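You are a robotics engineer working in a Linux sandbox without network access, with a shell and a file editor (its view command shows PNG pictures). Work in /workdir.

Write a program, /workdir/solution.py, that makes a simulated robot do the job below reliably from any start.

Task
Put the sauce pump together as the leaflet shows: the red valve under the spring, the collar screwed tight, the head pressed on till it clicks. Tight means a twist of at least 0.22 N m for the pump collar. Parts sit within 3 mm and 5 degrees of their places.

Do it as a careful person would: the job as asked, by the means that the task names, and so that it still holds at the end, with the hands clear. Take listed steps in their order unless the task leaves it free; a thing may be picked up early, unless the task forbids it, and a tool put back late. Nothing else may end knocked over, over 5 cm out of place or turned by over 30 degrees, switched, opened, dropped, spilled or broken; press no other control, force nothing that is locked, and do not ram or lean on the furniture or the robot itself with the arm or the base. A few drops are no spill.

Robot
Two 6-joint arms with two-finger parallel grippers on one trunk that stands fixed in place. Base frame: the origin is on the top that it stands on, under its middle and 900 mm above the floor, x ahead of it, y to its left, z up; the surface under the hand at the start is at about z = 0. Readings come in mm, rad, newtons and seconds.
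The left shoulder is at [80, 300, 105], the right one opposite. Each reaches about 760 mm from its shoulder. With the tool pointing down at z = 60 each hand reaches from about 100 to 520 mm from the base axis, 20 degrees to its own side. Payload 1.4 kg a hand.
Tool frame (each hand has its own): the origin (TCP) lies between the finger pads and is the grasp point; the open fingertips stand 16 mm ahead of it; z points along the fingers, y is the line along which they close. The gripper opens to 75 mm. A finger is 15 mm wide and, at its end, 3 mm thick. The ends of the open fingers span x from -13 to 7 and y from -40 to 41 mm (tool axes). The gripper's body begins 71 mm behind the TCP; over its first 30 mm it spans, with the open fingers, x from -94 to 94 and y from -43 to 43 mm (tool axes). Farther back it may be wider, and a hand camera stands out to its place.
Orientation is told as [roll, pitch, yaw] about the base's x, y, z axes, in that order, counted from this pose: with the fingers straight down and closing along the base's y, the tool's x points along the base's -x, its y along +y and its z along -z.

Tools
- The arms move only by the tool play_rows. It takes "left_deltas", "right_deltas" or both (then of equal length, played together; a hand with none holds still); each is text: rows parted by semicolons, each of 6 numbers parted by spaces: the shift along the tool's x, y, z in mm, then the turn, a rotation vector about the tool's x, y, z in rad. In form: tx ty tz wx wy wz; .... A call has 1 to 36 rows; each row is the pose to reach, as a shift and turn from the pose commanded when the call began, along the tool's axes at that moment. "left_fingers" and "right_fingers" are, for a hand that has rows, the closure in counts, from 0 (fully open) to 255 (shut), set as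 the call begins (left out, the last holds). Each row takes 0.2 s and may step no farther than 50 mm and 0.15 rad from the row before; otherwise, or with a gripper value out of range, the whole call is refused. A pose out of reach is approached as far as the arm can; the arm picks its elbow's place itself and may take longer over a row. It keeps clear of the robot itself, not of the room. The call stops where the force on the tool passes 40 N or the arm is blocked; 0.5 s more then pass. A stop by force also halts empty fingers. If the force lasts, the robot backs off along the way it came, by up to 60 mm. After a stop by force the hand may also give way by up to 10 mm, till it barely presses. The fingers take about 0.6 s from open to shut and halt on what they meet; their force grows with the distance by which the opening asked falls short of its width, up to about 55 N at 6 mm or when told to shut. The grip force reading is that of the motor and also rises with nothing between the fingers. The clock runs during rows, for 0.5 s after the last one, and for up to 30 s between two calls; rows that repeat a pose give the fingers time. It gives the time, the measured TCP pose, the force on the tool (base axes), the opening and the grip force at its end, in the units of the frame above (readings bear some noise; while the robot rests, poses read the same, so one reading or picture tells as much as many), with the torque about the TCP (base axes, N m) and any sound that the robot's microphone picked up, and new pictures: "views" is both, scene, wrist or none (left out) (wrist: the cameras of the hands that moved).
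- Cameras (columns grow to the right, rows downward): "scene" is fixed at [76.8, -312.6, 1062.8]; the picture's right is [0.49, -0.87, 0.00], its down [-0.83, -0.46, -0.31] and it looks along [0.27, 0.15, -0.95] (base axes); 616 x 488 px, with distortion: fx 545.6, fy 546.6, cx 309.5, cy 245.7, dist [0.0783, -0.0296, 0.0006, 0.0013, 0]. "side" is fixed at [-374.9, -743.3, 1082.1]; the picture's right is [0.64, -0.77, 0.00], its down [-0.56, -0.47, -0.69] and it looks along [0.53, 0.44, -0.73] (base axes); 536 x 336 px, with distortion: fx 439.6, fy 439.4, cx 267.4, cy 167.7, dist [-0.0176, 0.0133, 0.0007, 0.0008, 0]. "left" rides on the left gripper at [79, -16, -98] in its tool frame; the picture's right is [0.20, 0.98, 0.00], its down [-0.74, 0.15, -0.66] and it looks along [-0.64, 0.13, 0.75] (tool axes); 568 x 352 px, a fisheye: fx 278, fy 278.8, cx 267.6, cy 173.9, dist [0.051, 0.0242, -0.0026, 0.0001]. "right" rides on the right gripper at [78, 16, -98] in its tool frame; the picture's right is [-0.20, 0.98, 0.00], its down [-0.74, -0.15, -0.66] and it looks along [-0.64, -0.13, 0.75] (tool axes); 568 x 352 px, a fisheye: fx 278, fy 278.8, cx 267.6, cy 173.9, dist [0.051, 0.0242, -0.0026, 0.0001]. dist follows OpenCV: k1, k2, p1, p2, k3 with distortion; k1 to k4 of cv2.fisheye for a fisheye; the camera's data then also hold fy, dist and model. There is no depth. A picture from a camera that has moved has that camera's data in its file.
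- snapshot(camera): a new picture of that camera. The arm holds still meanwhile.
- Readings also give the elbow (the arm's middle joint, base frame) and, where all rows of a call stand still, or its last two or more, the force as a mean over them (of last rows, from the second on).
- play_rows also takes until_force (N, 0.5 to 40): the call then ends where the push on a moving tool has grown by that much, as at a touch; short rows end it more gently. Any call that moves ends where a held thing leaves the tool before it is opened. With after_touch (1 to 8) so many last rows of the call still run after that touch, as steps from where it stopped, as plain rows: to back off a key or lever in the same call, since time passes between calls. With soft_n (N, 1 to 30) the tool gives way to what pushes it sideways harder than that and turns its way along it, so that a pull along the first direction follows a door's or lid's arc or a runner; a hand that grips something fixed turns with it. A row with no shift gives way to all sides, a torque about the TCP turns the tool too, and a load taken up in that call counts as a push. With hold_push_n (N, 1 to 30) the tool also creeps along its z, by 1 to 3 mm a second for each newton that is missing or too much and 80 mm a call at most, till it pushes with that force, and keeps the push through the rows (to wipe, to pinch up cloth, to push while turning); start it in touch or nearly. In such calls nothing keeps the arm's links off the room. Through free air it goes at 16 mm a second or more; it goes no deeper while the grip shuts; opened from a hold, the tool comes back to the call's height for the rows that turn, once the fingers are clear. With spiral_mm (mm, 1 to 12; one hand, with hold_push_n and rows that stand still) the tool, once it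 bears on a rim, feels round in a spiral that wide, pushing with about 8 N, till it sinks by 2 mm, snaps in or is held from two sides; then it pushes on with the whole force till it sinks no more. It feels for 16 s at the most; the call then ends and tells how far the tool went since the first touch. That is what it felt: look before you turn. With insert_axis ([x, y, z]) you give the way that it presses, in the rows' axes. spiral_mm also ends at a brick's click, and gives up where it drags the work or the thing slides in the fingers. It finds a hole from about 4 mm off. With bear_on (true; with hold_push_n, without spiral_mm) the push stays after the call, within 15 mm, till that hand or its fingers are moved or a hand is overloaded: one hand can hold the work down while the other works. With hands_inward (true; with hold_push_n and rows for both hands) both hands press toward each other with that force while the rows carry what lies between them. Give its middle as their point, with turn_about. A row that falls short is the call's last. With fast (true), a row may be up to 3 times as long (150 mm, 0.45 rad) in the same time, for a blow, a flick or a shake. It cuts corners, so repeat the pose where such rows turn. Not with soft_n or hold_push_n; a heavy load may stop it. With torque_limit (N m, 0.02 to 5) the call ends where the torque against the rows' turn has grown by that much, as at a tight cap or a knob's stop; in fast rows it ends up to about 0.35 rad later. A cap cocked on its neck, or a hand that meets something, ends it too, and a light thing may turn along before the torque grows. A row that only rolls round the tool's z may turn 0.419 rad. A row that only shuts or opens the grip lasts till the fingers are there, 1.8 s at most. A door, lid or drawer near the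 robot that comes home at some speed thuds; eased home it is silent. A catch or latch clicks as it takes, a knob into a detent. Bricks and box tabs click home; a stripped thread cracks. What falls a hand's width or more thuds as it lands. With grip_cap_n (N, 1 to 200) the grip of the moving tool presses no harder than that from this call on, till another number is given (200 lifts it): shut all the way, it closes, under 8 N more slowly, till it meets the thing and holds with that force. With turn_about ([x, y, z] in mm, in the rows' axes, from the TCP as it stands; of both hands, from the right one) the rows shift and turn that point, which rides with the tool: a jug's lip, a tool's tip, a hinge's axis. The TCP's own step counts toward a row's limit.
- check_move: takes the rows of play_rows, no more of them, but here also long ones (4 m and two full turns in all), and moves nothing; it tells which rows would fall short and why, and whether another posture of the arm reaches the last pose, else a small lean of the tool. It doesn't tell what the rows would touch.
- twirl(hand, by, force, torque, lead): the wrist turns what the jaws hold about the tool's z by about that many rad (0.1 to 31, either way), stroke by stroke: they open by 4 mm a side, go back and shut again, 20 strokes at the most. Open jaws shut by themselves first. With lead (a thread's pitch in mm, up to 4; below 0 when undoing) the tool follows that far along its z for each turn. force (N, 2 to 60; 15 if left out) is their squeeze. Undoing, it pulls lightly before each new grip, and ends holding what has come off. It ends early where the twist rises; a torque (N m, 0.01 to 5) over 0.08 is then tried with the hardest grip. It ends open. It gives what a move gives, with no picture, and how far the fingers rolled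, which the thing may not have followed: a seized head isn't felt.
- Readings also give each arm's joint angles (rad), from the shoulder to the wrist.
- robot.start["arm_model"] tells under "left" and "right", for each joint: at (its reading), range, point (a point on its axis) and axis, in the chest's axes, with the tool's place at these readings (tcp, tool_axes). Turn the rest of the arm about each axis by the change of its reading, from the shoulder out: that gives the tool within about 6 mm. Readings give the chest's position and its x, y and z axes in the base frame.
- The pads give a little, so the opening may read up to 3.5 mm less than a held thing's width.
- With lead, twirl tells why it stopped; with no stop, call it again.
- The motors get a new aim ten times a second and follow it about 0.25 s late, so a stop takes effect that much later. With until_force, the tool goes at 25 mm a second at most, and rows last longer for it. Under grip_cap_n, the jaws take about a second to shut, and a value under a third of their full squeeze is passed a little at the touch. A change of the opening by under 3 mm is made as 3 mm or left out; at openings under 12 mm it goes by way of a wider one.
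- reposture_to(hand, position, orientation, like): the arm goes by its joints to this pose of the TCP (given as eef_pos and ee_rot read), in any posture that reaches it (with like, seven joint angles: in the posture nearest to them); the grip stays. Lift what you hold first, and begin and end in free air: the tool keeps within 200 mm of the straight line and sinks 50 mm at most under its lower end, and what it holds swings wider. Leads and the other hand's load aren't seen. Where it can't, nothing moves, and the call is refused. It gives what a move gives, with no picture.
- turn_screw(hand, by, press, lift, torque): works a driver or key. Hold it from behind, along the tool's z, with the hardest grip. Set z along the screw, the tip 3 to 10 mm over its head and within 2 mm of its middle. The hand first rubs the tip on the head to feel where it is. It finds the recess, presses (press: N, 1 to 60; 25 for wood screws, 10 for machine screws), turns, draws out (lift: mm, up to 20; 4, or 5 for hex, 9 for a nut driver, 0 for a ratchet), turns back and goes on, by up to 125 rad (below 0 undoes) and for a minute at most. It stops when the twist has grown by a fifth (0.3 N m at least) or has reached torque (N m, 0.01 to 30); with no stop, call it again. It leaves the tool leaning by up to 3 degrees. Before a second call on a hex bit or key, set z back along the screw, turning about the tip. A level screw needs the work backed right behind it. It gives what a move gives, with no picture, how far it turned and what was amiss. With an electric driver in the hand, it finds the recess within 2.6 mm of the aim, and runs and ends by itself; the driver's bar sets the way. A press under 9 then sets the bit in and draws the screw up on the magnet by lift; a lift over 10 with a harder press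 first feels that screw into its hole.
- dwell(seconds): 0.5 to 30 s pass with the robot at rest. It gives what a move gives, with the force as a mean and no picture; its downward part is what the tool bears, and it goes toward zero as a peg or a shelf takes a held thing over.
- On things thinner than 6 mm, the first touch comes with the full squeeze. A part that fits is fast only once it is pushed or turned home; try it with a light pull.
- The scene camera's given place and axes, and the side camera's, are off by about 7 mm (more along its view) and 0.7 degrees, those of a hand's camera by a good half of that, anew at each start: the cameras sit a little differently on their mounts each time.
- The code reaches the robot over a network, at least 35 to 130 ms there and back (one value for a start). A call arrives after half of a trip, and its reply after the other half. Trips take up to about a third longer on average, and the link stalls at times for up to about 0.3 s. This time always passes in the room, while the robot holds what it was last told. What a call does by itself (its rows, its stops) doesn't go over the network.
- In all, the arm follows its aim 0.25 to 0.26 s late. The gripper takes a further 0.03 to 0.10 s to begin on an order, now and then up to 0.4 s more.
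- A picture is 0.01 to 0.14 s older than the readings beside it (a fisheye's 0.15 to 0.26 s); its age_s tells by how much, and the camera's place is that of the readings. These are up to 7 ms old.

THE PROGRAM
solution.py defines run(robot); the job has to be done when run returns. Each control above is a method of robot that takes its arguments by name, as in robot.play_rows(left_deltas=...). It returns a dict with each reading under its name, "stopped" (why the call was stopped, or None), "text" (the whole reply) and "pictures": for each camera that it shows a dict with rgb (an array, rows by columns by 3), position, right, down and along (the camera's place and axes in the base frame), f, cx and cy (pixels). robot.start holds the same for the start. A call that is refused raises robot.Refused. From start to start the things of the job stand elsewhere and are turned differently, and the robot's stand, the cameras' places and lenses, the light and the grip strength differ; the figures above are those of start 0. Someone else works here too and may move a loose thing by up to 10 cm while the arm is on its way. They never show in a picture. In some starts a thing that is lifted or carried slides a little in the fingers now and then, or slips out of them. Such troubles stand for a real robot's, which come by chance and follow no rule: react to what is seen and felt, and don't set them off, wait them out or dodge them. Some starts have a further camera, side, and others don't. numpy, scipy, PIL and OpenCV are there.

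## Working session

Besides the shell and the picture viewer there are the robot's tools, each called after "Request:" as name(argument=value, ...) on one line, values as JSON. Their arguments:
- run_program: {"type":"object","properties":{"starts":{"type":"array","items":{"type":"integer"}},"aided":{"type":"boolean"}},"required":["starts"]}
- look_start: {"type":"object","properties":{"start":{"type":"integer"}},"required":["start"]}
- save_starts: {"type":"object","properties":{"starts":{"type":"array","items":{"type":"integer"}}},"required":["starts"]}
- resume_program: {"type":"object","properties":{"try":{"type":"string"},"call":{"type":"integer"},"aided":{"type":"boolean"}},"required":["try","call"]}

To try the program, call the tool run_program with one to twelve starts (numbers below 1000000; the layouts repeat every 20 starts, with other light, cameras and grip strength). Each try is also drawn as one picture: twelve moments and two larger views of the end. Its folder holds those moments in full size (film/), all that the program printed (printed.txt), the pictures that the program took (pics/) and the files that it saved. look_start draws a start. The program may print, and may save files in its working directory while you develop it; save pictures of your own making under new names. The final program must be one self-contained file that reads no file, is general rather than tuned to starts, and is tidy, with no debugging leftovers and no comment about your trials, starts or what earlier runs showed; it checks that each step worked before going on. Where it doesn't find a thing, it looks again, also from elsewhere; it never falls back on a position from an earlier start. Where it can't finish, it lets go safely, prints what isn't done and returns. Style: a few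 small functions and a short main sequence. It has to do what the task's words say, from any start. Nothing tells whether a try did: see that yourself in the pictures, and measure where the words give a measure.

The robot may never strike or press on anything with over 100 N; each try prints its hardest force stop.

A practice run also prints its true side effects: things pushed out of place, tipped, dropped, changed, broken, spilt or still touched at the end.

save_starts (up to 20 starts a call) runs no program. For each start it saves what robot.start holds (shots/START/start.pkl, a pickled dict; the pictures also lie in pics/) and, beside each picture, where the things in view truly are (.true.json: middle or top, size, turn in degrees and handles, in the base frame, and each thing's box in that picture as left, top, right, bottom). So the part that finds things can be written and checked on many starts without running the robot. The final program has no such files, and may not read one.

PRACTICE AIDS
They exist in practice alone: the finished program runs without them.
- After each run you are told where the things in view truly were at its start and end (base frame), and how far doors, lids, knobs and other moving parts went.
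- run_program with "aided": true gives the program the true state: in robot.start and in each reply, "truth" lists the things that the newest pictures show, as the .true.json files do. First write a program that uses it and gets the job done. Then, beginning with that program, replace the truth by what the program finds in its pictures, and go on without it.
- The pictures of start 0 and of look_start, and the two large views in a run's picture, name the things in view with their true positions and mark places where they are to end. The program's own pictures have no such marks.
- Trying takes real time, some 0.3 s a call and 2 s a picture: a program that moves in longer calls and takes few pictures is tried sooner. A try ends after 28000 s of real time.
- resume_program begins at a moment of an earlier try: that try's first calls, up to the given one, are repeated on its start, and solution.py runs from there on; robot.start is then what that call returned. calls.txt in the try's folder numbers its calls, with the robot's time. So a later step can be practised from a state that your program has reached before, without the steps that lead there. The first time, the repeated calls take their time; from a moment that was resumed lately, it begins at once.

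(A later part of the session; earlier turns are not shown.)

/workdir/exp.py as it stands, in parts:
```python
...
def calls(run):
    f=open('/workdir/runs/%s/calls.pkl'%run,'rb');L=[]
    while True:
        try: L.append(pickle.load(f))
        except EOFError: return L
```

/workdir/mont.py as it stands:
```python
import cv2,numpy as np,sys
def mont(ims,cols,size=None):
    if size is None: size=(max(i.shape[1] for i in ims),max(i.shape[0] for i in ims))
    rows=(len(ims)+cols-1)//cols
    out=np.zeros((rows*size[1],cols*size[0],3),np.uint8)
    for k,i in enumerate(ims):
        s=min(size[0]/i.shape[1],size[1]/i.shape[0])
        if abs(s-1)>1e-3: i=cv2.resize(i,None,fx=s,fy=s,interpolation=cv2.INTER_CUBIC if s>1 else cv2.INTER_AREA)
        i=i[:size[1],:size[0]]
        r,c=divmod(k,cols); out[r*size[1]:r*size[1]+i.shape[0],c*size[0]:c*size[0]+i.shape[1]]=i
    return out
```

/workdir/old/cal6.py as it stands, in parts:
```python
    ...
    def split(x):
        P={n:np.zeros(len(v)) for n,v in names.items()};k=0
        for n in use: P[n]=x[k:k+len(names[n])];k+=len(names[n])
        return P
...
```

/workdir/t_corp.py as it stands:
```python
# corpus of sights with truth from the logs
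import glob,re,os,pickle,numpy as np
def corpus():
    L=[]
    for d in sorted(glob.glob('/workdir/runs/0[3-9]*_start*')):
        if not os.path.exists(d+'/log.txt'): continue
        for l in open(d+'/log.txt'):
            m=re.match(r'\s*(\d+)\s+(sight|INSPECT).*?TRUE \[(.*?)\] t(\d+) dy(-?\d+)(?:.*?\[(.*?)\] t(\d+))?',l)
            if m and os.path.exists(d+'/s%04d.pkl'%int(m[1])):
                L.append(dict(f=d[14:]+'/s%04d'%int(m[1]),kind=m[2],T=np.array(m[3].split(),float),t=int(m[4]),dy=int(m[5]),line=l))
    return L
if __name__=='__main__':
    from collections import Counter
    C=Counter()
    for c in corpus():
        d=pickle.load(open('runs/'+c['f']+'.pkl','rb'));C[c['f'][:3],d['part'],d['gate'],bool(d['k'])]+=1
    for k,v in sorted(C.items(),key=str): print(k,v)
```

```bash
cd /workdir; F='find \|refit\|shares\|located\|arrive\|twist\|NOT ALL'; grep -v "$F" runs/045_start148/log.txt | cut -c1-175 | awk '$1>=110 && $1<=900' | grep -v "watch\|closed\|approach" | awk '!/sight/ || / L /' | head -120
```

```text
 122   SET_DOWN
 135    lower f5 left 5.7 maxF 7 [ 0.4 -0.9  2.4] off [ 0.8 -1.6]
 154  BRING
 154   plan barrel True right score 12.64 lean 55 h 95 end t0 [340.  16.  29.] t88 y-52 err [ 0.6 -0.4  1.1] T t88 y49
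 189     lower f9 left 0.6 maxF 3 [ 0.7 -0.8 -0.8] off [-3.   2.8]
 191     sight lid 0.32/0.48 at [  0.7   1.1 -13.6] t1.7  dp [-1.2 -0.8 -0.4] dt [-1.2  2.7 -0.1] TRUE [  0.   0. 105.] t1 dy-163 L [ 0.  0. 94.] t0 dy0
 191    ENTER True
 216   lower f24 left 4.2 maxF 26 [-1.3 -2.3  1.1] off [5.1 3.4]
 222   INSPECT 0.24/0.44 0.31/0.45 [-7.4  5.8 32.7] t6.0 y-16.3 TRUE [ 1.  1. 35.] t0 dy-166 L [ 1.  1. 94.] t0 dy0 crock   64.] t0 y165 err [4.2 0.1 2.2] T t0 y165
 222  BRING
 222   plan barrel True right score 15.70 lean 25 h 95 end t0 [ 320. -244.   95.] t6 y149 err [ 0.5 -5.1 -0.4] T t0 y-1
 252     lower f9 left -1.7 maxF 0 [ 1.7  1.4 -1.7] off [ 1.7 -1.4]
 254     sight lid 0.31/0.28 0.30/0.28 at [ -0.3  -2.1 -13.8] t0.8  dp [0.4 0.1 0.5] dt [-0.4 -0.7 -1.4] TRUE [  2.  -3. 104.] t2 dy-165 L [  1.  -3. 162.] t2 dy2
 254    ENTER True
 274   lower f24 left 11.4 maxF 24 [ 0.8  1.1 -1.6] off [7.4 1.1]
 280   INSPECT 0.10/0.48 0.33/0.50 [-0.8  2.5 35.8] t2.4 y-14.1 TRUE [ 7. -4. 41.] t0 dy-163 L [  7.  -4. 100.] t0 dy3 crock 7.] t0 y167 err [ 8.8 -3.8  5.3] T t0 y165
 280 MOUNT valve cpu 124 t 526 mem 312
 280  BRING
 280   plan valve True right score 13.88 lean 45 h 17 end t0 [ 382. -143.   21.] t0 y90 err [-0.3  0.1  1.4] T t0 y10
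 313     lower f13 left 2.4 maxF 14 [ 0.2  1.4 -2.9] off [ 1.4 -0.8]
 315     sight barrel 0.18/0.47 0.19/0.47 at [ 0.9  0.4 -4.5] t0.4  dp [0. 0. 0.] dt [ 2.1 -1.5 -0.1] TRUE [  9.  -3. 131.] t0 dy-93 L [  8.  -4. 100.] t0 dy3
 315    ENTER True
 323   lower f16 left 4.1 maxF 20 [-0.2  1.6  0.1] off [2.8 0.4]
 325 MOUNT spring cpu 129 t 601 mem 312
 325  BRING
 325   plan spring True right score 15.38 lean 25 h 42 end t0 [ 245. -359.   36.] t0 y90 err [ 0.4 -0.7  0.6] T t0 y2
 355     lower f15 left 11.4 maxF 15 [ 0.  -0.8  8.6] off [-0.7 -0.8]
 357     sight barrel 0.41/0.47 at [-0.9 -0.3  0.7] t1.1  dp [-1.  -0.4 -0.8] dt [-0.7 -1.2 -0.1] TRUE [ 11.  -4. 136.] t1 dy-170 L [ 11.  -3. 100.] t0 dy3
 366     lower f22 left 11.5 maxF 22 [0.4 0.1 0.2] off [2.4 0.2]
 368     sight barrel 0.45/0.47 at [-0.  -1.9  1. ] t1.6  dp [ 0.  -0.1  0.2] dt [ 0.7 -0.3  0.7] TRUE [ 11.  -4. 136.] t1 dy-170 L [ 11.  -3. 100.] t0 dy3
 368    ENTER False
 386     lower f17 left 11.7 maxF 18 [-1.4  0.9  1.8] off [ 1.8 -1. ]
 388     sight barrel 0.43/0.48 at [-0.6 -1.7  1. ] t1.5  dp [-0.5 -0.2 -0.2] dt [ 0.7 -0.1  0.5] TRUE [ 13.  -5. 136.] t3 dy-171 L [ 11.  -3. 100.] t0 dy3
 388    ENTER False
 404     lower f19 left -1.8 maxF 11 [ 0.1 -0.7 -0.1] off [ 0.3 -1.2]
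 406     sight barrel 0.32/0.50 at [  0.4  -1.6 -11.6] t0.4  dp [-0.  -0.1 -0.2] dt [ 0.1 -1.1 -0.4] TRUE [ 12.  -4. 124.] t1 dy-169 L [ 11.  -3. 100.] t0 dy3
 406    ENTER True
 419   lower f22 left 4.4 maxF 22 [ 1.9 -0.1  1.2] off [0.6 0.4]
 421 MOUNT plunger cpu 137 t 713 mem 312
 421  BRING
 421   plan plunger True right score 17.98 lean 25 h 58 end t0 [ 409. -346.   59.] t0 y90 err [-1.3 -0.9 -0.5] T t0 y-90
 461     lower f25 left -1.2 maxF 19 [-2.4 -0.7  2.8] off [ 0.7 -0.5]
 463     sight barrel 0.20/0.49 0.23/0.48 at [  0.5  -1.  -11.5] t0.7  dp [-0.7 -0.2  0. ] dt [0.8 0.4 0.4] TRUE [ 13.  -6. 124.] t1 dy64 L [ 13.  -6. 100.] t0 dy3
 463    ENTER True
 475   lower f33 left 12.5 maxF 33 [-2.1  0.8  1.2] off [ 1.  -2.3]
 481   INSPECT 0.21/0.57 0.21/0.56 [  0.5   0.1 102.3] t1.1 y-120.5 TRUE [ 12.  -6. 108.] t1 dy63 L [ 12.  -6. 100.] t0 dy3 crock 0.] t0 y168 err [14.2 -5.8  8.4] T t0 y165
 481 MOUNT collar cpu 144 t 797 mem 312
 481  BRING
 481   plan collar True right score 17.73 lean 35 h 17 end t0 [ 359. -490.   25.] t0 y90 err [-1.5 -0.5  0.3] T t0 y-154
 509     lower f7 left 10.4 maxF 8 [ 0.  -0.5 -0.9] off [1.6 1.6]
 510     wiggle 3.50 [1.5 1.3 0.5] [-1.1 -0.2  0.4]
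 515     lower f7 left 0.4 maxF 1 [-0.3  0.6  0.4] off [-1.3  0.8]
 517    ENTER True
 525     lower f7 left -0.6 maxF 1 [ 1.2 -1.   0.1] off [-0.5 -0. ]
 527     sight barrel 0.45/0.37 at [-0.6  0.8 -7.2] t0.4  dp [-0.3 -0.1  0.1] dt [ 0.1  0.1 -1.4] TRUE [ 15.  -5. 125.] t1 dy117 L [16. -4. 98.] t4 dy2
 527    ENTER True
 530   lower f8 left 21.3 maxF 10 [-1.1  0.6  2.8] off [ 2.5 -0.8]
 537   INSPECT 0.49/0.45 [  0.6   0.3 116.4] t0.8 y0.1 TRUE [ 16.  -4. 119.] t4 dy116 L [18. -5. 98.] t4 dy0 crock 8.] t0 y166 err [18.5 -4.4  5.9] T t0 y165
 615      STOP stopped in row 4 (right hand): the torque grew by the amount asked; the commanded pose is now the measured one
 621  screwed [-0. -0. -0.]
 626  INSPECT 0.53/0.47 [  0.4   0.7 106.5] t0.3 y0.0 TRUE [ 15.  -5. 112.] t4 dy94 L [16. -5. 98.] t4 dy0 crock 8.] t0 y165 err [17.3 -4.6  6.2] T t0 y165
 626 MOUNT first ring cpu 153 t 1102 mem 312
 626  BRING
 626   plan first ring False right score -99.27 lean 25 h 11 end t0 [ 418. -279.   18.] t0 y89 err [-2.  -0.4  0.4] T t0 y-107
 637   SET_DOWN
 653    lower f5 left 7.9 maxF 6 [-1.   2.8  2.6] off [ 1.  -0.4]
 673  BRING
 673   plan first ring True right score 15.77 lean 25 h 13 end t0 [295. -70.  19.] t2 y-75 err [0.4 0.  1. ] T t0 y89
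 700     lower f7 left 11.6 maxF 8 [0.5 0.4 2.7] off [ 0.7 -0.2]
 701     wiggle 3.50 [-3.2 -1.2 -1.6] [-1.1 -1.4 -1.6]
 707     lower f7 left -1.1 maxF 1 [1.1 0.6 0.5] off [ 0.1 -0.8]
 709    ENTER True
 719   lower f8 left 13.0 maxF 9 [ 0.  -0.1  0.4] off [ 1.7 -0.6]
 726   INSPECT 0.45/0.35 [ -0.5   0.6 133.4] t1.0 y74.7 TRUE [ 14.  -5. 138.] t4 dy-120 L [16. -5. 98.] t4 dy0 crock 8.] t0 y165 err [17.7 -4.8  5.6] T t0 y165
 726 MOUNT second ring cpu 186 t 1298 mem 386
 726  BRING
 726   plan second ring False right score 30.37 lean 75 h 13 end t30 [ 481. -517.   13.] t90 y7 err [-1.3 -1.1  1.2] T t90 y-82
 738    TROUBLE the fingers did not close on the part as they should
 738  FREE_HANDS
 742  SURVEY
 775   pump [ 337. -244.   69.] t2 y166 err [16.9 -5.4  7. ] T t0 y165
 848     TROUBLE the second ring is nowhere to be seen
 848  FREE_HANDS
 850  SURVEY
 884    TROUBLE the pump is not to be found
 884  FREE_HANDS
 886  SURVEY
```

```bash
cd /workdir; grep -v 'refit\|shares\|arrive\|twist\|NOT ALL' runs/045_start148/log.txt | cut -c1-175 | awk '$1>=154 && $1<=226'; python - <<'E'
import cv2,glob
from mont import mont
fs=['runs/045_start148/s0222_barrel.jpg','runs/045_start148/s0191_barrel.jpg']+sorted(glob.glob('runs/045_start148/s07[23]*app.jpg'))
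print(fs)
ims=[cv2.imread(f) for f in fs]
import numpy as np
ims=[np.pad(i,((0,0),(0,600-i.shape[1]),(0,0))) for i in ims]
cv2.imwrite('v/a.jpg',mont(ims,2))
E
```

```text
 154     find barrel [([375.0, -17.0], 0.44), ([303.0, 51.0], 0.39), ([532.0, 36.0], 0.29)]
 154   located barrel [340.  16.  29.] t88 y-52 err [ 0.6 -0.4  1.1] T t88 y49
 154  BRING
 154   plan barrel True right score 12.64 lean 55 h 95 end t0 [340.  16.  29.] t88 y-52 err [ 0.6 -0.4  1.1] T t88 y49
 157   approach right barrel 0.54 [-0.9 -0.6  0.5]
 162   closed 33.80 35.00
 169    watch d249 down 29 off-y 3
 171    sight lid 0.37/0.25 0.36/0.25 at [ 4.2  2.3 12. ] t1.1  dp [-0.1 -0.2 -0.9] dt [ 1.8 -1.3  0.7] TRUE [ -2.   3. 131.] t1 dy-164 
 175    sight lid 0.37/0.26 0.35/0.29 at [-0.5 -1.7  4.4] t0.4  dp [ 0.2 -0.1  0. ] dt [ 0.1  0.1 -0.2] TRUE [  1.  -2. 123.] t1 dy-163 
 178    sight lid 0.37/0.26 0.35/0.26 at [ 1.  -1.1  5.6] t0.5  dp [ 0.1 -0.1  0.3] dt [ 0.1 -0.5 -0. ] TRUE [  1.  -1. 124.] t1 dy-163 
 181    sight lid 0.36/0.26 0.34/0.26 at [0.3 0.7 6.5] t0.7  dp [-0.7 -0.6  1.4] dt [ 0.5 -0.6  0.7] TRUE [ -1.  -2. 124.] t1 dy-163 
 189     lower f9 left 0.6 maxF 3 [ 0.7 -0.8 -0.8] off [-3.   2.8]
 191     sight lid 0.32/0.48 at [  0.7   1.1 -13.6] t1.7  dp [-1.2 -0.8 -0.4] dt [-1.2  2.7 -0.1] TRUE [  0.   0. 105.] t1 dy-163 L [ 0.  0. 94.] t0 dy0
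 191    ENTER True
 216   lower f24 left 4.2 maxF 26 [-1.3 -2.3  1.1] off [5.1 3.4]
 220    watch d221 down 28 off-y 8
 222   INSPECT 0.24/0.44 0.31/0.45 [-7.4  5.8 32.7] t6.0 y-16.3 TRUE [ 1.  1. 35.] t0 dy-166 L [ 1.  1. 94.] t0 dy0 crock   64.] t0 y165 err [4.2 0.1 2.2] T t0 y165
 222  BRING
 222   plan barrel True right score 15.70 lean 25 h 95 end t0 [ 320. -244.   95.] t6 y149 err [ 0.5 -5.1 -0.4] T t0 y-1
['runs/045_start148/s0222_barrel.jpg', 'runs/045_start148/s0191_barrel.jpg', 'runs/045_start148/s0732_app.jpg']
```

View /workdir/v/a.jpg

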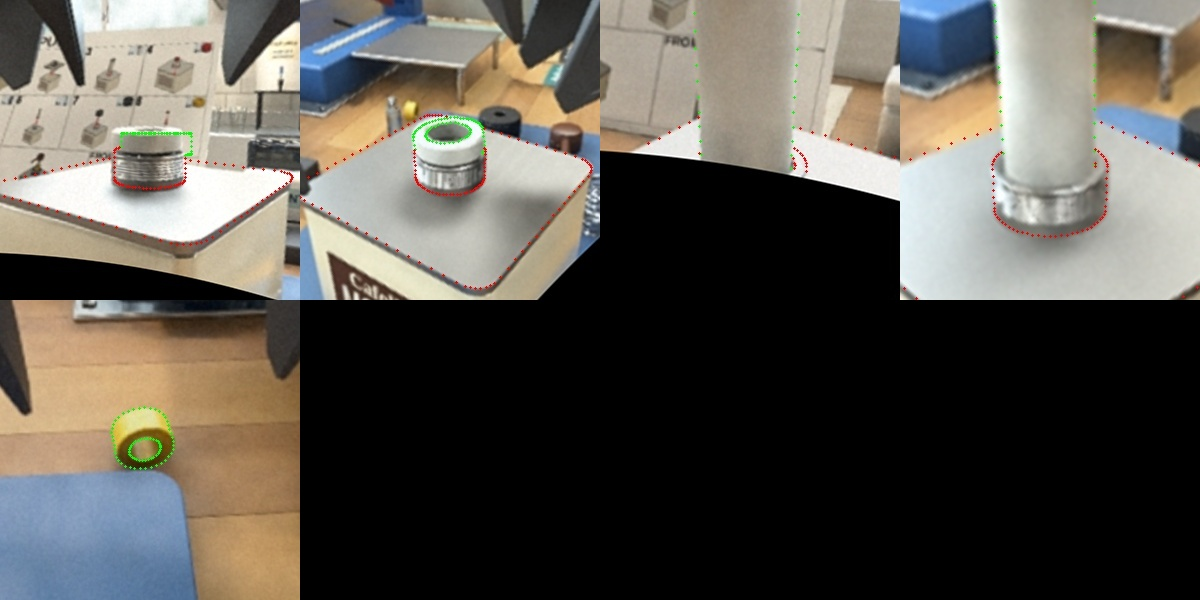

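```bash
cd /workdir; grep -v 'refit\|shares\|arrive\|twist\|NOT ALL' runs/045_start153/log.txt | cut -c1-175 | awk '$1>=658' | head -70;  grep -v 'refit\|shares\|arrive\|twist\|NOT ALL' runs/045_start148/log.txt | cut -c1-175 | awk '$1>=726' | head -40
```

```text
 658   INSPECT 0.54/0.30 0.50/0.31 [  0.1  -0.3 135.4] t0.6 y164.5 TRUE [  0.  -1. 134.] t0 dy79 L [ 1. -1. 94.] t0 dy0 crock 3.] t0 y-90 err [ 3.  -0.9  0.8] T t0 y-90
 658 MOUNT second ring cpu 101 t 1054 mem 273
 658  BRING
 658   plan second ring False left score 28.52 lean 95 h 11 end t90 [483.  89.  12.] t90 y-180 err [1.6 0.9 0.1] T t90 y95
 663   approach left second ring 0.36 [ 0.8 -2.7  0.1]
 669   closed 22.50 24.00
 670   SET_DOWN
 681    lower f5 left 6.1 maxF 15 [-3.  -0.8  6.7] off [0.8 2.1]
 689     find second ring [([268.0, 197.0], 0.49)]
 689   located second ring [272. 201.  26.] t91 y146 err [0.3 2.1 2.2] T t90 y-43
 689  BRING
 689   plan second ring True left score 16.86 lean 45 h 11 end t0 [272. 201.  26.] t91 y146 err [0.3 2.1 2.2] T t90 y-43
 693   approach left second ring 0.46 [-0.1  0.2  0.5]
 695     STOP stopped in row 4 (left hand): the force on the tool passed its limit at 55 N (the readings are from after the stop); the commanded pose is now the mea
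 696     STOP stopped in row 2 (left hand): the force on the tool passed its limit at 48 N (the readings are from after the stop); the commanded pose is now the mea
 697     STOP stopped in row 2 (left hand): the force on the tool passed its limit at 59 N (the readings are from after the stop); the commanded pose is now the mea
 698     STOP stopped in row 2 (left hand): the force on the tool passed its limit at 50 N (the readings are from after the stop); the commanded pose is now the mea
 699    TROUBLE the fingers did not close on the part as they should
 699  FREE_HANDS
 703  SURVEY
 746    find crock [([311.0, 19.0], 0.29), ([80.0, 260.0], 0.14), ([579.0, -82.0], 0.13)]
 746   pump [311.  19.  64.] t0 y-91 err [1.8 0.  1.5] T t0 y-90
 746     find second ring [([268.0, 196.0], 0.34)]
 746   located second ring [271. 200.  26.] t91 y158 err [-0.7  1.1  2.5] T t90 y-43
 746  BRING
 746   plan second ring True left score 16.89 lean 45 h 11 end t0 [271. 200.  26.] t91 y158 err [-0.7  1.1  2.5] T t90 y-43
 757   approach left second ring 0.48 [1.5 1.1 0.4]
 759     STOP stopped in row 5 (left hand): the force on the tool passed its limit at 50 N (the readings are from after the stop); the commanded pose is now the mea
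 760     STOP stopped in row 2 (left hand): the force on the tool passed its limit at 46 N (the readings are from after the stop); the commanded pose is now the mea
 761     STOP stopped in row 2 (left hand): the force on the tool passed its limit at 51 N (the readings are from after the stop); the commanded pose is now the mea
 762     STOP stopped in row 2 (left hand): the force on the tool passed its limit at 49 N (the readings are from after the stop); the commanded pose is now the mea
 763    TROUBLE the fingers did not close on the part as they should
 763  FREE_HANDS
 767  SURVEY
 810    find crock [([310.0, 20.0], 0.26), ([487.0, -378.0], 0.16), ([82.0, 258.0], 0.14)]
 810   pump [310.  20.  63.] t0 y-90 err [1.3 1.  1.4] T t0 y-90
 810     find second ring [([267.0, 195.0], 0.34)]
 810   located second ring [270. 199.  29.] t90 y171 err [-1.7  0.5  4.7] T t90 y-43
 810  BRING
 810   plan second ring True left score 16.89 lean 45 h 11 end t0 [270. 199.  29.] t90 y171 err [-1.7  0.5  4.7] T t90 y-43
 821   approach left second ring 0.43 [1.8 1.2 0.5]
 824     STOP stopped in row 2 (left hand): the force on the tool passed its limit at 44 N (the readings are from after the stop); the commanded pose is now the mea
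 825     STOP stopped in row 2 (left hand): the force on the tool passed its limit at 42 N (the readings are from after the stop); the commanded pose is now the mea
 826     STOP stopped in row 2 (left hand): the force on the tool passed its limit at 48 N (the readings are from after the stop); the commanded pose is now the mea
 827    TROUBLE the fingers did not close on the part as they should
 827  FREE_HANDS
 831  SURVEY
 874    find crock [([311.0, 20.0], 0.27), ([489.0, -381.0], 0.16), ([578.0, -83.0], 0.13)]
 874   pump [311.  20.  63.] t0 y-90 err [0.9 1.2 1.4] T t0 y-90
 874     find second ring [([284.0, 215.0], 0.48)]
 883     find second ring [([285.0, 216.0], 0.47)]
 889     find second ring [([285.0, 216.0], 0.51)]
 922     find second ring [([285.0, 216.0], 0.56)]
 929     find second ring [([285.0, 216.0], 0.56)]
 938     TROUBLE the second ring is nowhere to be seen
 938  FREE_HANDS
 938 OOPS ['File "solution 7 run', 'g_work 336 mount'] KeyboardInterrupt: too many troubles
 941 END lid [ 0. -1. 94.] t0 dy0; barrel [ 0. -1. 34.] t0 dy141; valve [ 0. -1. 40.] t0 dy114; spring [ 1. -2. 56.] t0 dy148; plunger [  0.  -1. 102.] t1 dy-30; collar [  0. 
 726   INSPECT 0.45/0.35 [ -0.5   0.6 133.4] t1.0 y74.7 TRUE [ 14.  -5. 138.] t4 dy-120 L [16. -5. 98.] t4 dy0 crock 8.] t0 y165 err [17.7 -4.8  5.6] T t0 y165
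 726 MOUNT second ring cpu 186 t 1298 mem 386
 726  BRING
 726   plan second ring False right score 30.37 lean 75 h 13 end t30 [ 481. -517.   13.] t90 y7 err [-1.3 -1.1  1.2] T t90 y-82
 732   approach right second ring 0.33 [ 0.4  1.8 -1.2]
 738    TROUBLE the fingers did not close on the part as they should
 738  FREE_HANDS
 742  SURVEY
 775    find crock [([335.0, -244.0], 0.2), ([515.0, -392.0], 0.11), ([441.0, 136.0], 0.1)]
 775   pump [ 337. -244.   69.] t2 y166 err [16.9 -5.4  7. ] T t0 y165
 775     find second ring [([535.0, -535.0], 0.11)]
 783     find second ring [([549.0, -538.0], 0.06)]
 800     find second ring []
 834     find second ring []
 841     find second ring []
 848     TROUBLE the second ring is nowhere to be seen
 848  FREE_HANDS
 850  SURVEY
 884    find crock [([335.0, -244.0], 0.19), ([514.0, -384.0], 0.12), ([479.0, -37.0], 0.1)]
 884    TROUBLE the pump is not to be found
 884  FREE_HANDS
 886  SURVEY
 914 OOPS ['f_job 82 look_round', 'f_job 73 take_post', 'a_core 318 swing', 'a_core 295 play', 'a_core 436 call'] KeyboardInterrupt: out of time
 917 END lid [16. -5. 98.] t4 dy0; barrel [18. -5. 38.] t4 dy-166; valve [20. -6. 44.] t4 dy-97; spring [17. -5. 60.] t4 dy-175; plunger [ 14.  -5. 106.] t4 dy59; collar [ 15.
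```

```bash
cd /workdir; grep -v 'refit\|shares\|arrive\|twist\|NOT ALL' runs/045_start152/log.txt | cut -c1-175 | awk '$1>=60' | grep -v "wiggle\|watch" | head -48; grep -v 'refit\|shares\|arrive\|twist\|NOT ALL' runs/045_start152/log.txt | cut -c1-175 | awk '$1>=395' | grep -v "wiggle\|watch" | head -60
```

```text
  65   find crock [([201.0, -205.0], 0.38), ([564.0, -165.0], 0.2), ([501.0, 257.0], 0.14)]
  65 located crock [ 191. -204.   62.] t11 y85 err [-0.2  1.   2.4] T t11 y85
  65   find lid [([276.0, 109.0], 0.47)]
  65 located lid [276. 109.  28.] t0 y68 err [0.5 0.9 2.8] T t0 y-22
  65   find barrel [([322.0, -32.0], 0.49)]
  65 located barrel [322. -32.  62.] t0 y90 err [1.  0.5 2.5] T t0 y81
  65   find collar [([353.0, -96.0], 0.37), ([541.0, -147.0], 0.17)]
  75   find collar [([353.0, -96.0], 0.36), ([542.0, -147.0], 0.16)]
  75 located collar [353. -96.  26.] t0 y90 err [-0.1  0.4  1.2] T t0 y11
  75   find head [([430.0, -301.0], 0.38)]
  81   find head [([429.0, -301.0], 0.37)]
  81 located head [ 443. -320.   24.] t0 y36 err [-1.1  0.9 -0.3] T t0 y34
  81   find first ring [([302.0, -231.0], 0.52)]
  81 located first ring [ 302. -231.   21.] t0 y90 err [-0.4  0.7  3. ] T t0 y13
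  81   find second ring [([312.0, -283.0], 0.52)]
  81 located second ring [ 312. -283.   21.] t0 y89 err [-0.7  0.9  2.9] T t0 y144
  81   find valve [([497.0, 135.0], 0.57)]
  81 located valve [497. 135.   8.] t0 y90 err [ 0.8  0.7 -0.3] T t180 y-56
  81   find spring [([524.0, -33.0], 0.52)]
  81 located spring [501. -30.   8.] t90 y-7 err [ 1.3  0.6 -1. ] T t90 y-96
  81 label [ 191. -204.   62.] t11 y85 err [-0.2  1.   2.4] T t11 y85
  81 MOUNT lid cpu 49 t 188 mem 221
  81  BRING
  81   plan lid True left score 17.20 lean 25 h 23 end t11 [276. 109.  28.] t0 y68 err [0.5 0.9 2.8] T t0 y-22
  91   approach left lid 0.52 [-0.8 -0.2 -0.5]
  94   closed 35.20 36.00
 108    sight crock 0.41/0.49 at [ 3.1  6.  17.7] t1.0 y-1.0 dp [ 0.  -1.7  0.5] dt [0. 0. 0.] TRUE [-15.   8. 114.] t11 dy-1 
 112    sight crock 0.44/0.51 at [ 1.5 -0.3  5.5] t1.3 y1.0 dp [-0.4  0.3  0.1] dt [0. 0. 0.] TRUE [-16.   1. 101.] t13 dy0 
 116    sight crock 0.41/0.50 at [-0.1 -1.   6.3] t0.3 y-0.4 dp [-0.2 -0.2  0.5] dt [0. 0. 0.] TRUE [-18.   1. 102.] t12 dy-1 
 121     lower f7 left 8.8 maxF 10 [-0.3  2.  -1.8] off [-2.7 -0.3]
 128     lower f7 left 9.9 maxF 13 [-0.9 -3.2  3.1] off [-3.8 -0.4]
 132     lower f7 left 8.7 maxF 9 [-0.2 -2.7  6.2] off [-3.7 -0.2]
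 134     sight crock 0.38/0.52 at [-6.1 -4.   3.1] t1.1 y-0.5 dp [-0.1  2.5  0.3] dt [0. 0. 0.] TRUE [-21.  -3.  98.] t11 dy-1 L [-21.  -3.  98.] t11 dy-1
 134    ENTER False
 139    sight crock 0.43/0.49 at [ 0.5 -2.8  5.8] t0.7 y-1.3 dp [-0.  -1.1 -0. ] dt [0. 0. 0.] TRUE [-17.  -1. 101.] t12 dy-3 
 142    sight crock 0.43/0.48 at [ 1.  -1.6  5.7] t0.6 y-1.1 dp [-0.1 -0.4  0.4] dt [0. 0. 0.] TRUE [-17.   0. 101.] t12 dy-3 
 145    sight crock 0.42/0.48 at [ 0.5 -1.9  5.9] t0.6 y-1.1 dp [-0.5 -0.3  0.5] dt [0. 0. 0.] TRUE [-18.   0. 101.] t12 dy-3 
 148    sight crock 0.42/0.47 at [-0.8  0.1  5. ] t1.1 y-1.2 dp [-0.6 -0.1  0.5] dt [0. 0. 0.] TRUE [-19.   3. 100.] t12 dy-3 
 153     lower f7 left 10.1 maxF 8 [-0.3  3.2 -3.2] off [-2.  -0.9]
 159     lower f7 left 13.9 maxF 8 [-1.4  4.3 -3.6] off [ 1.1 -5.2]
 169     lower f7 left 8.6 maxF 12 [-0.5  0.8 -3.9] off [0.9 0.6]
 171     sight crock 0.42/0.44 at [ 8.4 -3.7  2.7] t0.9 y-0.4 dp [-0.1  0.2  0. ] dt [0. 0. 0.] TRUE [-9. -1. 99.] t13 dy-2 L [-9. -1. 99.] t13 dy-2
 171    ENTER False
 176    sight crock 0.42/0.52 at [ 0.9 -3.7  5.9] t0.4 y1.5 dp [-0.6  0.3  0.2] dt [0. 0. 0.] TRUE [-17.  -1. 101.] t13 dy0 
 179    sight crock 0.42/0.51 at [ 1.4 -4.   6.1] t0.4 y1.7 dp [-0.2 -0.2  0.4] dt [0. 0. 0.] TRUE [-16.  -2. 102.] t13 dy0 
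 182    sight crock 0.43/0.51 at [-0.2 -2.7  6.2] t0.3 y1.6 dp [-0.6  0.1  0.6] dt [0. 0. 0.] TRUE [-18.   0. 101.] t13 dy0 
 185    sight crock 0.41/0.49 at [-1.  -1.5  5.8] t0.3 y1.6 dp [-0.4 -0.1  0.4] dt [0. 0. 0.] TRUE [-18.   1. 101.] t13 dy0 
 187     lower f7 left 10.1 maxF 9 [-1.1  4.2 -2.6] off [-1.7 -1.3]
 396     find lid [([273.0, 107.0], 0.45), ([567.0, -159.0], 0.21), ([603.0, 133.0], 0.16)]
 396   located lid [273. 107.  29.] t1 y69 err [-0.1  1.9  3.8] T t0 y-21
 396  BRING
 396   plan lid True left score 16.97 lean 25 h 23 end t10 [273. 107.  29.] t1 y69 err [-0.1  1.9  3.8] T t0 y-21
 399   approach left lid 0.55 [ 0.2 -0.8 -0.5]
 403   closed 34.80 36.00
right hand w
right hand w
 416    sight crock 0.44/0.59 at [ 5.3  1.7 15.4] t0.2 y-89.5 dp [ 0.4 -1.3  0.2] dt [0. 0. 0.] TRUE [-14.   3. 113.] t11 dy1 
 420    sight crock 0.43/0.58 at [ 0.5 -1.   7. ] t0.3 y-90.4 dp [ 0.1 -0.4  0. ] dt [0. 0. 0.] TRUE [-17.   0. 104.] t11 dy-1 
 423    sight crock 0.40/0.58 at [ 0.7 -0.4  4.3] t0.4 y-90.4 dp [ 0.2 -0.4  0.2] dt [0. 0. 0.] TRUE [-17.   2. 102.] t11 dy-1 
 427     lower f7 left 1.1 maxF 8 [-1.2 -2.7  0.7] off [1.9 4.2]
 429     sight crock 0.46/0.45 at [ 4.6 -0.3 -4.9] t0.6 y-90.2 dp [-0.1  0.  -0. ] dt [0. 0. 0.] TRUE [-11.   1.  93.] t11 dy0 L [-11.   1.  93.] t11 dy0
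 429    ENTER True
 436   lower f8 left 12.6 maxF 14 [-0.9 -3.5  1.4] off [ 0.1 -1.1]
 445   INSPECT 0.49/0.37 [ 2.9 -1.3 96.2] t0.7 y-90.6 TRUE [-9.  0. 93.] t10 dy0 L [-9.  0. 93.] t10 dy0 crock 4.] t10 y87 err [-1.4  1.8  3.8] T t10 y87
 445  PUSH_AGAIN
 450   approach left lid 0.43 [ 0.7 -1.  -0.2]
 454   closed 34.80 36.00
 461   lower f8 left 13.2 maxF 9 [ 0.4 -1.5  0.8] off [-1.3 -0.1]
 469   INSPECT 0.45/0.39 [ 2.3 -2.7 95.8] t0.5 y-90.7 TRUE [-10.  -1.  93.] t10 dy0 L [-10.  -1.  93.] t10 dy0 crock 4.] t10 y87 err [-1.4  1.8  3.8] T t10 y87
 469 MOUNT barrel cpu 109 t 760 mem 253
 469  BRING
 469   plan barrel True left score 12.09 lean 45 h 95 end t10 [323. -32.  62.] t0 y90 err [1.7 1.  2.5] T t0 y81
 474   approach left barrel 0.51 [0.1 0.5 1.2]
 480   closed 33.20 35.00
 489    sight lid 0.37/0.52 at [-4.3  3.5 15.2] t0.6  dp [-0.6  0.1  0.4] dt [ 2.4 -1.3  1.1] TRUE [-29.   2. 131.] t10 dy-10 
 493    sight lid 0.35/0.49 at [-0.8 -0.7  5.8] t0.1  dp [ 0.1 -0.4  0.4] dt [ 1.   0.2 -0.1] TRUE [-24.  -1. 122.] t11 dy-11 
 496    sight lid 0.33/0.47 at [ 0.2 -1.5  7.2] t0.9  dp [ 0.2 -0.7  0.1] dt [ 0.7 -1.5  0.5] TRUE [-23.  -2. 124.] t11 dy-11 
 499    sight lid 0.34/0.49 at [-0.9 -0.3  3.5] t0.5  dp [ 0.  -0.3 -0.1] dt [ 0.3  0.2 -0.1] TRUE [-23.  -1. 120.] t11 dy-11 
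 507     lower f9 left 1.2 maxF 3 [-0.1  1.8 -3.4] off [-1.2  2.1]
 509     sight lid 0.36/0.44 at [ -0.5  -0.6 -13.5] t1.0  dp [0.4 0.7 0. ] dt [-0.   1.1  0.7] TRUE [-19.   0. 104.] t11 dy-11 L [-11.   1.  93.] t10 dy0
 509    ENTER True
 534   lower f24 left 5.1 maxF 22 [ 0.6 -1.  -0.5] off [-2.3 -4. ]
 538     TROUBLE the right arm was stopped on its way
 538  FREE_HANDS
 541    TROUBLE play_rows was refused: the rows must be a list of 1 to 36 entries
 541  FREE_HANDS
 544    TROUBLE play_rows was refused: the rows must be a list of 1 to 36 entries
 544  FREE_HANDS
 544 OOPS ['File "solution 7 run', 'g_work 336 mount'] KeyboardInterrupt: too many troubles
 547 END lid [-11.   0.  93.] t10 dy0; barrel [-7.  0. 35.] t11 dy-12; valve [307. 339. -10.] t180 dy-143; spring [311. 174. -24.] t90 dy177; plunger [222.  10.   2.] t0 dy-17
```

```bash
cd /workdir; python - <<'E'
import cv2,glob
from mont import mont
fs=['runs/045_start143/s0713_head.jpg','runs/045_start143/s0742_head.jpg','runs/045_start156/s0875_head.jpg','runs/045_start144/s0924_head.jpg','runs/045_start143/s0776_head.jpg','runs/045_start147/s0765_head.jpg']
ims=[cv2.imread(f) for f in fs]
cv2.imwrite('v/a.jpg',mont(ims,2))
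E
cat t_s.py
```

```text
# replay saved sights: python t_s.py eval [filter] | python t_s.py run n n ...
from exp import *
from t_corp import corpus
def load(f):
    d=pickle.load(open('/workdir/runs/%s.pkl'%f,'rb'));V=[mkview(v) for v in d['views']]
    b=Bench.__new__(Bench);b.parts=pump_parts();b.crock=b.parts['crock'];b.views=V
    for n,p in d['poses'].items(): b.parts[n].pose=p
    b.fitted=[b.parts[n] for n in d['fitted']];return b,V,d
hook(dev,'fit_pair',lambda r,V,*a,**k:S.R.append(r))
def redo(f,pic=False):
    b,V,d=load(f);part=b.parts[d['part']];tool=V[0].hands[V[0].camera][0];held=d['gate'] is not None;S.R=[]
    arm=type('A',(),dict(name=0,hold=d['hold'],load=part if held else None,pose=lambda s:tool))()
    dev.both_views=lambda *a:list(V);dev.watch=lambda *a:0;ok=''
    try: dev.sight(b,arm,part.gates[d['gate']],**d['k']) if held else dev.inspect(b,arm,part)
    except Trouble as e: ok=str(e)
    im=None
    if pic:
        t=b.parts[part.gates[d['gate']].target] if held else b.parts[part.gates[-1].target];m,_,cov=landmark(b,t);cov=[c for c in cov if c is not part]
        c=place(t.pose@shift(part.gates[d['gate']].other*Z))+5*Z if held else place(part.pose@shift(part.length*Z/2))
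        V[1].move_to(S.cam)
        im=mont([overlay(v,[part,m],c,80 if part.name=='lid' else 46 if held else 70,300,cov) for v in V],2)
    return b,part,d,ok,im
_mv=View.move_to
def mv(v,p): S.cam=v.pose;_mv(v,p)
View.move_to=mv
def one(c):
    t0=time.process_time()
    try: b,p,d,ok,_=redo(c['f'])
    except IndexError: return None
    L=inv(b.crock.pose)@p.pose;e=centre(p)-place(b.crock.pose)-[0,0,p.length/2]-c['T']
    if p.name=='head': e-=24*p.pose[:3,0]
    m=re.search(r'at \[(.*?)\] t([\d.]+)',c['line'])
    return dict(c,part=p.name,gate=d['gate'],ent=bool(d['k']),e=e,tilt=tilt(p.pose)/DEG,ok=ok,sc=[[round(float(s),2) for _,s in r] for r in S.R],cpu=time.process_time()-t0,old=m and float(m[2]))
import re
if __name__=='__main__':
    if sys.argv[1]=='eval':
        from multiprocessing import Pool
        C=[c for c in corpus() if re.search(sys.argv[2],c['f'])];N=sys.argv[3].split(',') if len(sys.argv)>3 else None
        def keep(c):
            d=pickle.load(open('runs/'+c['f']+'.pkl','rb'));return (N is None or d['part'].split()[-1] in N) and (d['gate'] is None)==('INSP' in os.environ)
        R=[r for r in Pool(2).map(one,[c for c in C if keep(c)],4) if r];pickle.dump(R,open('v/eval.pkl','wb'))
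        for k in sorted({(r['part'],r['gate'],r['ent']) for r in R},key=str):
            Q=[r for r in R if (r['part'],r['gate'],r['ent'])==k];E=np.array([r['e'] for r in Q]);xy=norm(E[:,:2],axis=1);dt=np.array([r['tilt']-r['t'] for r in Q])
            print(k,len(Q),'xy med %.1f p90 %.1f max %.1f | z mean %.1f sd %.1f | tilt med %.1f max %.1f | trouble %d wide %d cpu %.1f'%(np.median(xy),np.quantile(xy,.9),xy.max(),E[:,2].mean(),E[:,2].std(),np.median(abs(dt)),abs(dt).max(),sum(bool(r['ok']) for r in Q),sum(len(r['sc'])>1 for r in Q),np.mean([r['cpu'] for r in Q])))
    else:
        I=[]
        for n in sys.argv[2:]:
            f=n if '/' in n else sys.argv[1]+'/s%04d'%int(n);b,p,d,ok,im=redo(f,True);I.append(im);print(f,p.name,[[round(float(s),2) for _,s in r] for r in S.R],ok)
        cv2.imwrite('v/a.jpg',mont(I,2))
```

View /workdir/v/a.jpg

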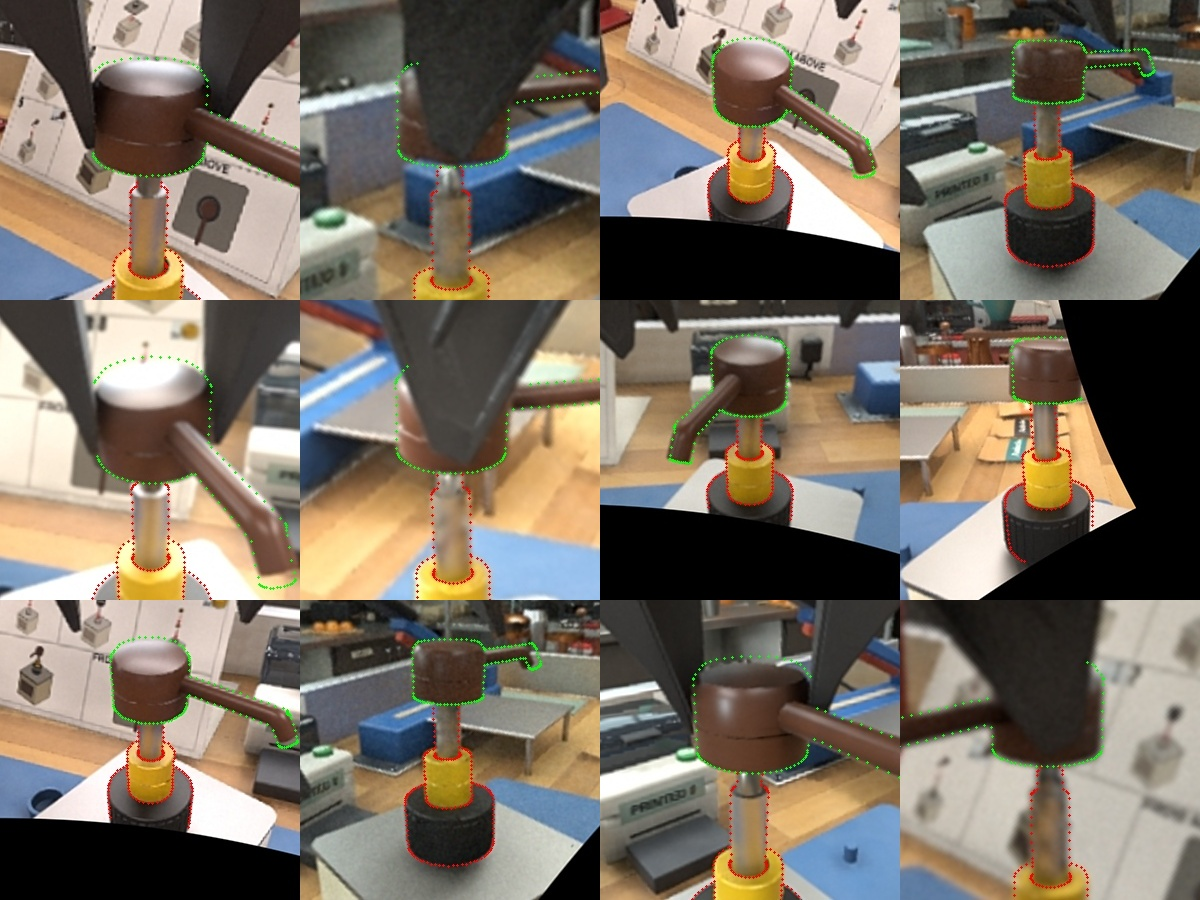

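```bash
cd /workdir; grep -v 'refit\|shares\|arrive\|twist' runs/045_start152/log.txt | cut -c1-250 | awk '$1>=534 && $1<=541'; grep -B8 -A14 "TROUBLE" runs/045_start143/log.txt | cut -c1-170 | head -40; cat > t_x.py <<'E'
from exp import *
def show(run,a,b):
    for n,c,k,r in calls(run):
        if a<=n<=b and c!='snapshot':
            nm='left' if 'left_deltas' in k else 'right'
            print(n,c,nm,len(k.get(nm+'_deltas','').split(';')),{x:y for x,y in k.items() if 'deltas' not in x},r.get(nm+'_eef_pos'),r.get(nm+'_opening'),r.get(nm+'_ft_force'),(r.get('stopped') or '')[:150], r['text'][:150] if c=='check_move' else '')
show('045_start152',534,541);show('045_start148',732,741);show('045_start153',693,699)
E
python t_x.py
```

```text
 534   lower f24 left 5.1 maxF 22 [ 0.6 -1.  -0.5] off [-2.3 -4. ]
 538     TROUBLE the right arm was stopped on its way
 538  FREE_HANDS
 541    TROUBLE play_rows was refused: the rows must be a list of 1 to 36 entries
 541  FREE_HANDS
  85    sight crock 0.35/0.52 at [-0.2  1.2  5.4] t0.8 y-179.7 dp [ 0.2 -0.3  0.3] dt [0. 0. 0.] TRUE [  0.  -1. 105.] t1 dy0 
  86    arrive 0 [ 0.4 -0.1  0.1] F -1
  88    sight crock 0.34/0.50 at [0.  0.6 5.1] t1.0 y-179.6 dp [ 0.1 -0.1  0.3] dt [0. 0. 0.] TRUE [ -1.  -1. 104.] t2 dy0 
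  89     arrive 7 [ 0.6 -0.2  0.7] F -1
  93     lower f7 left 0.2 maxF 8 [-0.5  0.5 -1.2] off [ 0.4 -1.1]
  95     sight crock 0.37/0.49 at [ 1.   1.2 -5.7] t0.7 y180.0 dp [-0.2 -0.1  0.1] dt [0. 0. 0.] TRUE [-1.  0. 94.] t0 dy0 L [-1.  0. 94.] t0 dy0
  95    ENTER True
  99   lower f8 left 12.2 maxF 10 [ 1.   1.1 -0.3] off [ 0.4 -0. ]
 102      TROUBLE play_rows was refused: row 6 steps farther than a row can; nothing moved
 102  FREE_HANDS
 106  SURVEY
 135     find lid [([570.0, -212.0], 0.21), ([549.0, 67.0], 0.14), ([551.0, -553.0], 0.09)]
 135   located lid [ 344. -123.  120.] t1 y-19 err [ 2.2 -0.8  1.2] T t0 y-19
 135 MOUNT barrel cpu 69 t 277 mem 221
 135  BRING
 135   plan barrel True right score 14.38 lean 35 h 95 end t0 [312. 169.  62.] t0 y90 err [1.3 0.1 1.6] T t0 y29
 139   approach right barrel 0.50 [1.4 1.  1.5]
 142   closed 34.00 35.00
 148    watch d189 down 31 off-y 3
 150    sight lid 0.41/0.54 at [-5.   2.5 13.7] t2.0  dp [2.6 4.1 1.3] dt [ 0.2 -1.1  0.4] TRUE [  3.   2. 133.] t2 dy-16 
 152    arrive 0 [ 1.3 -0.7 -0.6] F -1
 154    sight lid 0.44/0.53 at [0.7 2.5 4.5] t0.2  dp [0.2 0.1 0.1] dt [-0.9  1.3 -0.1] TRUE [  1.  -2. 123.] t0 dy-15 
 155    arrive 0 [ 0.2 -0.8  0.3] F 1
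534 play_rows left 2 {} [176.5, -201.7, 154.4] 33.2 [0.6, -1.0, -0.5]  
535 play_rows left 4 {'left_fingers': 81} [176.5, -201.5, 154.8] 51.2 [1.2, -2.4, 0.0]  
536 play_rows left 6 {} [173.8, -160.9, 189.9] 51.2 [0.1, -2.7, 1.4]  
537 check_move left 25 {} None None None  every row is in reach
538 play_rows right 25 {'right_fingers': 0} [162.3, -335.3, 235.4] 75.2 [0.0, -0.2, -1.1]  
539 play_rows left 2 {} [173.8, -160.6, 189.8] 51.2 [1.0, -2.0, 1.0]  
540 play_rows left 4 {'left_fingers': 20} [173.4, -160.1, 189.5] 69.2 [0.7, -1.0, -1.2]  
541 play_rows left 6 {} [170.0, -120.6, 226.0] 69.2 [0.7, 0.1, -1.3]  
733 play_rows right 5 {'right_fingers': 112} [467.0, -524.9, 37.7] 41.8 [-0.3, 0.1, 0.5]  
734 play_rows right 5 {} [468.2, -523.1, 32.1] 41.8 [-5.7, 0.4, 18.8]  
735 play_rows right 2 {'soft_n': 30} [468.8, -522.4, 29.9] 41.8 [-5.1, -1.8, 28.7]  
736 play_rows right 2 {'soft_n': 30} [468.7, -522.2, 25.5] 41.8 [-7.5, -1.3, 28.2]  
737 play_rows right 2 {'soft_n': 30} [469.3, -522.0, 24.5] 41.8 [-8.3, -0.1, 28.9]  
738 play_rows right 4 {'right_fingers': 255} [476.0, -513.6, 19.4] 0.0 [-3.5, 2.1, 21.1]  
739 play_rows left 2 {} [58.6, 557.7, 239.1] 75.0 [-0.6, -0.5, -0.3]  
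740 play_rows right 2 {} [476.0, -513.6, 19.4] 0.0 [-3.6, 1.7, 20.1]  
741 play_rows right 4 {'right_fingers': 194} [474.8, -505.7, 19.4] 17.2 [-5.3, 7.2, 20.3]  
694 play_rows left 5 {'left_fingers': 112} [241.3, 175.6, 41.4] 42.2 [-5.5, -0.3, 11.3]  
695 play_rows left 5 {} [242.9, 175.5, 39.4] 42.4 [-5.5, -3.0, 12.2] stopped in row 4 (left hand): the force on the tool passed its limit at 55 N (the readings are from after the stop); the commanded pose is now the mea 
696 play_rows left 2 {'soft_n': 30} [242.8, 175.1, 41.3] 42.3 [-3.8, -1.0, 11.3] stopped in row 2 (left hand): the force on the tool passed its limit at 48 N (the readings are from after the stop); the commanded pose is now the mea 
697 play_rows left 2 {'soft_n': 30} [242.7, 175.0, 42.8] 42.4 [-3.4, -2.3, 11.4] stopped in row 2 (left hand): the force on the tool passed its limit at 59 N (the readings are from after the stop); the commanded pose is now the mea 
698 play_rows left 2 {'soft_n': 30} [243.4, 174.0, 45.1] 42.3 [-5.1, -5.4, 14.9] stopped in row 2 (left hand): the force on the tool passed its limit at 50 N (the readings are from after the stop); the commanded pose is now the mea 
699 play_rows left 4 {'left_fingers': 255} [243.1, 175.2, 44.0] 0.0 [-0.5, 0.8, 0.4]  
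```

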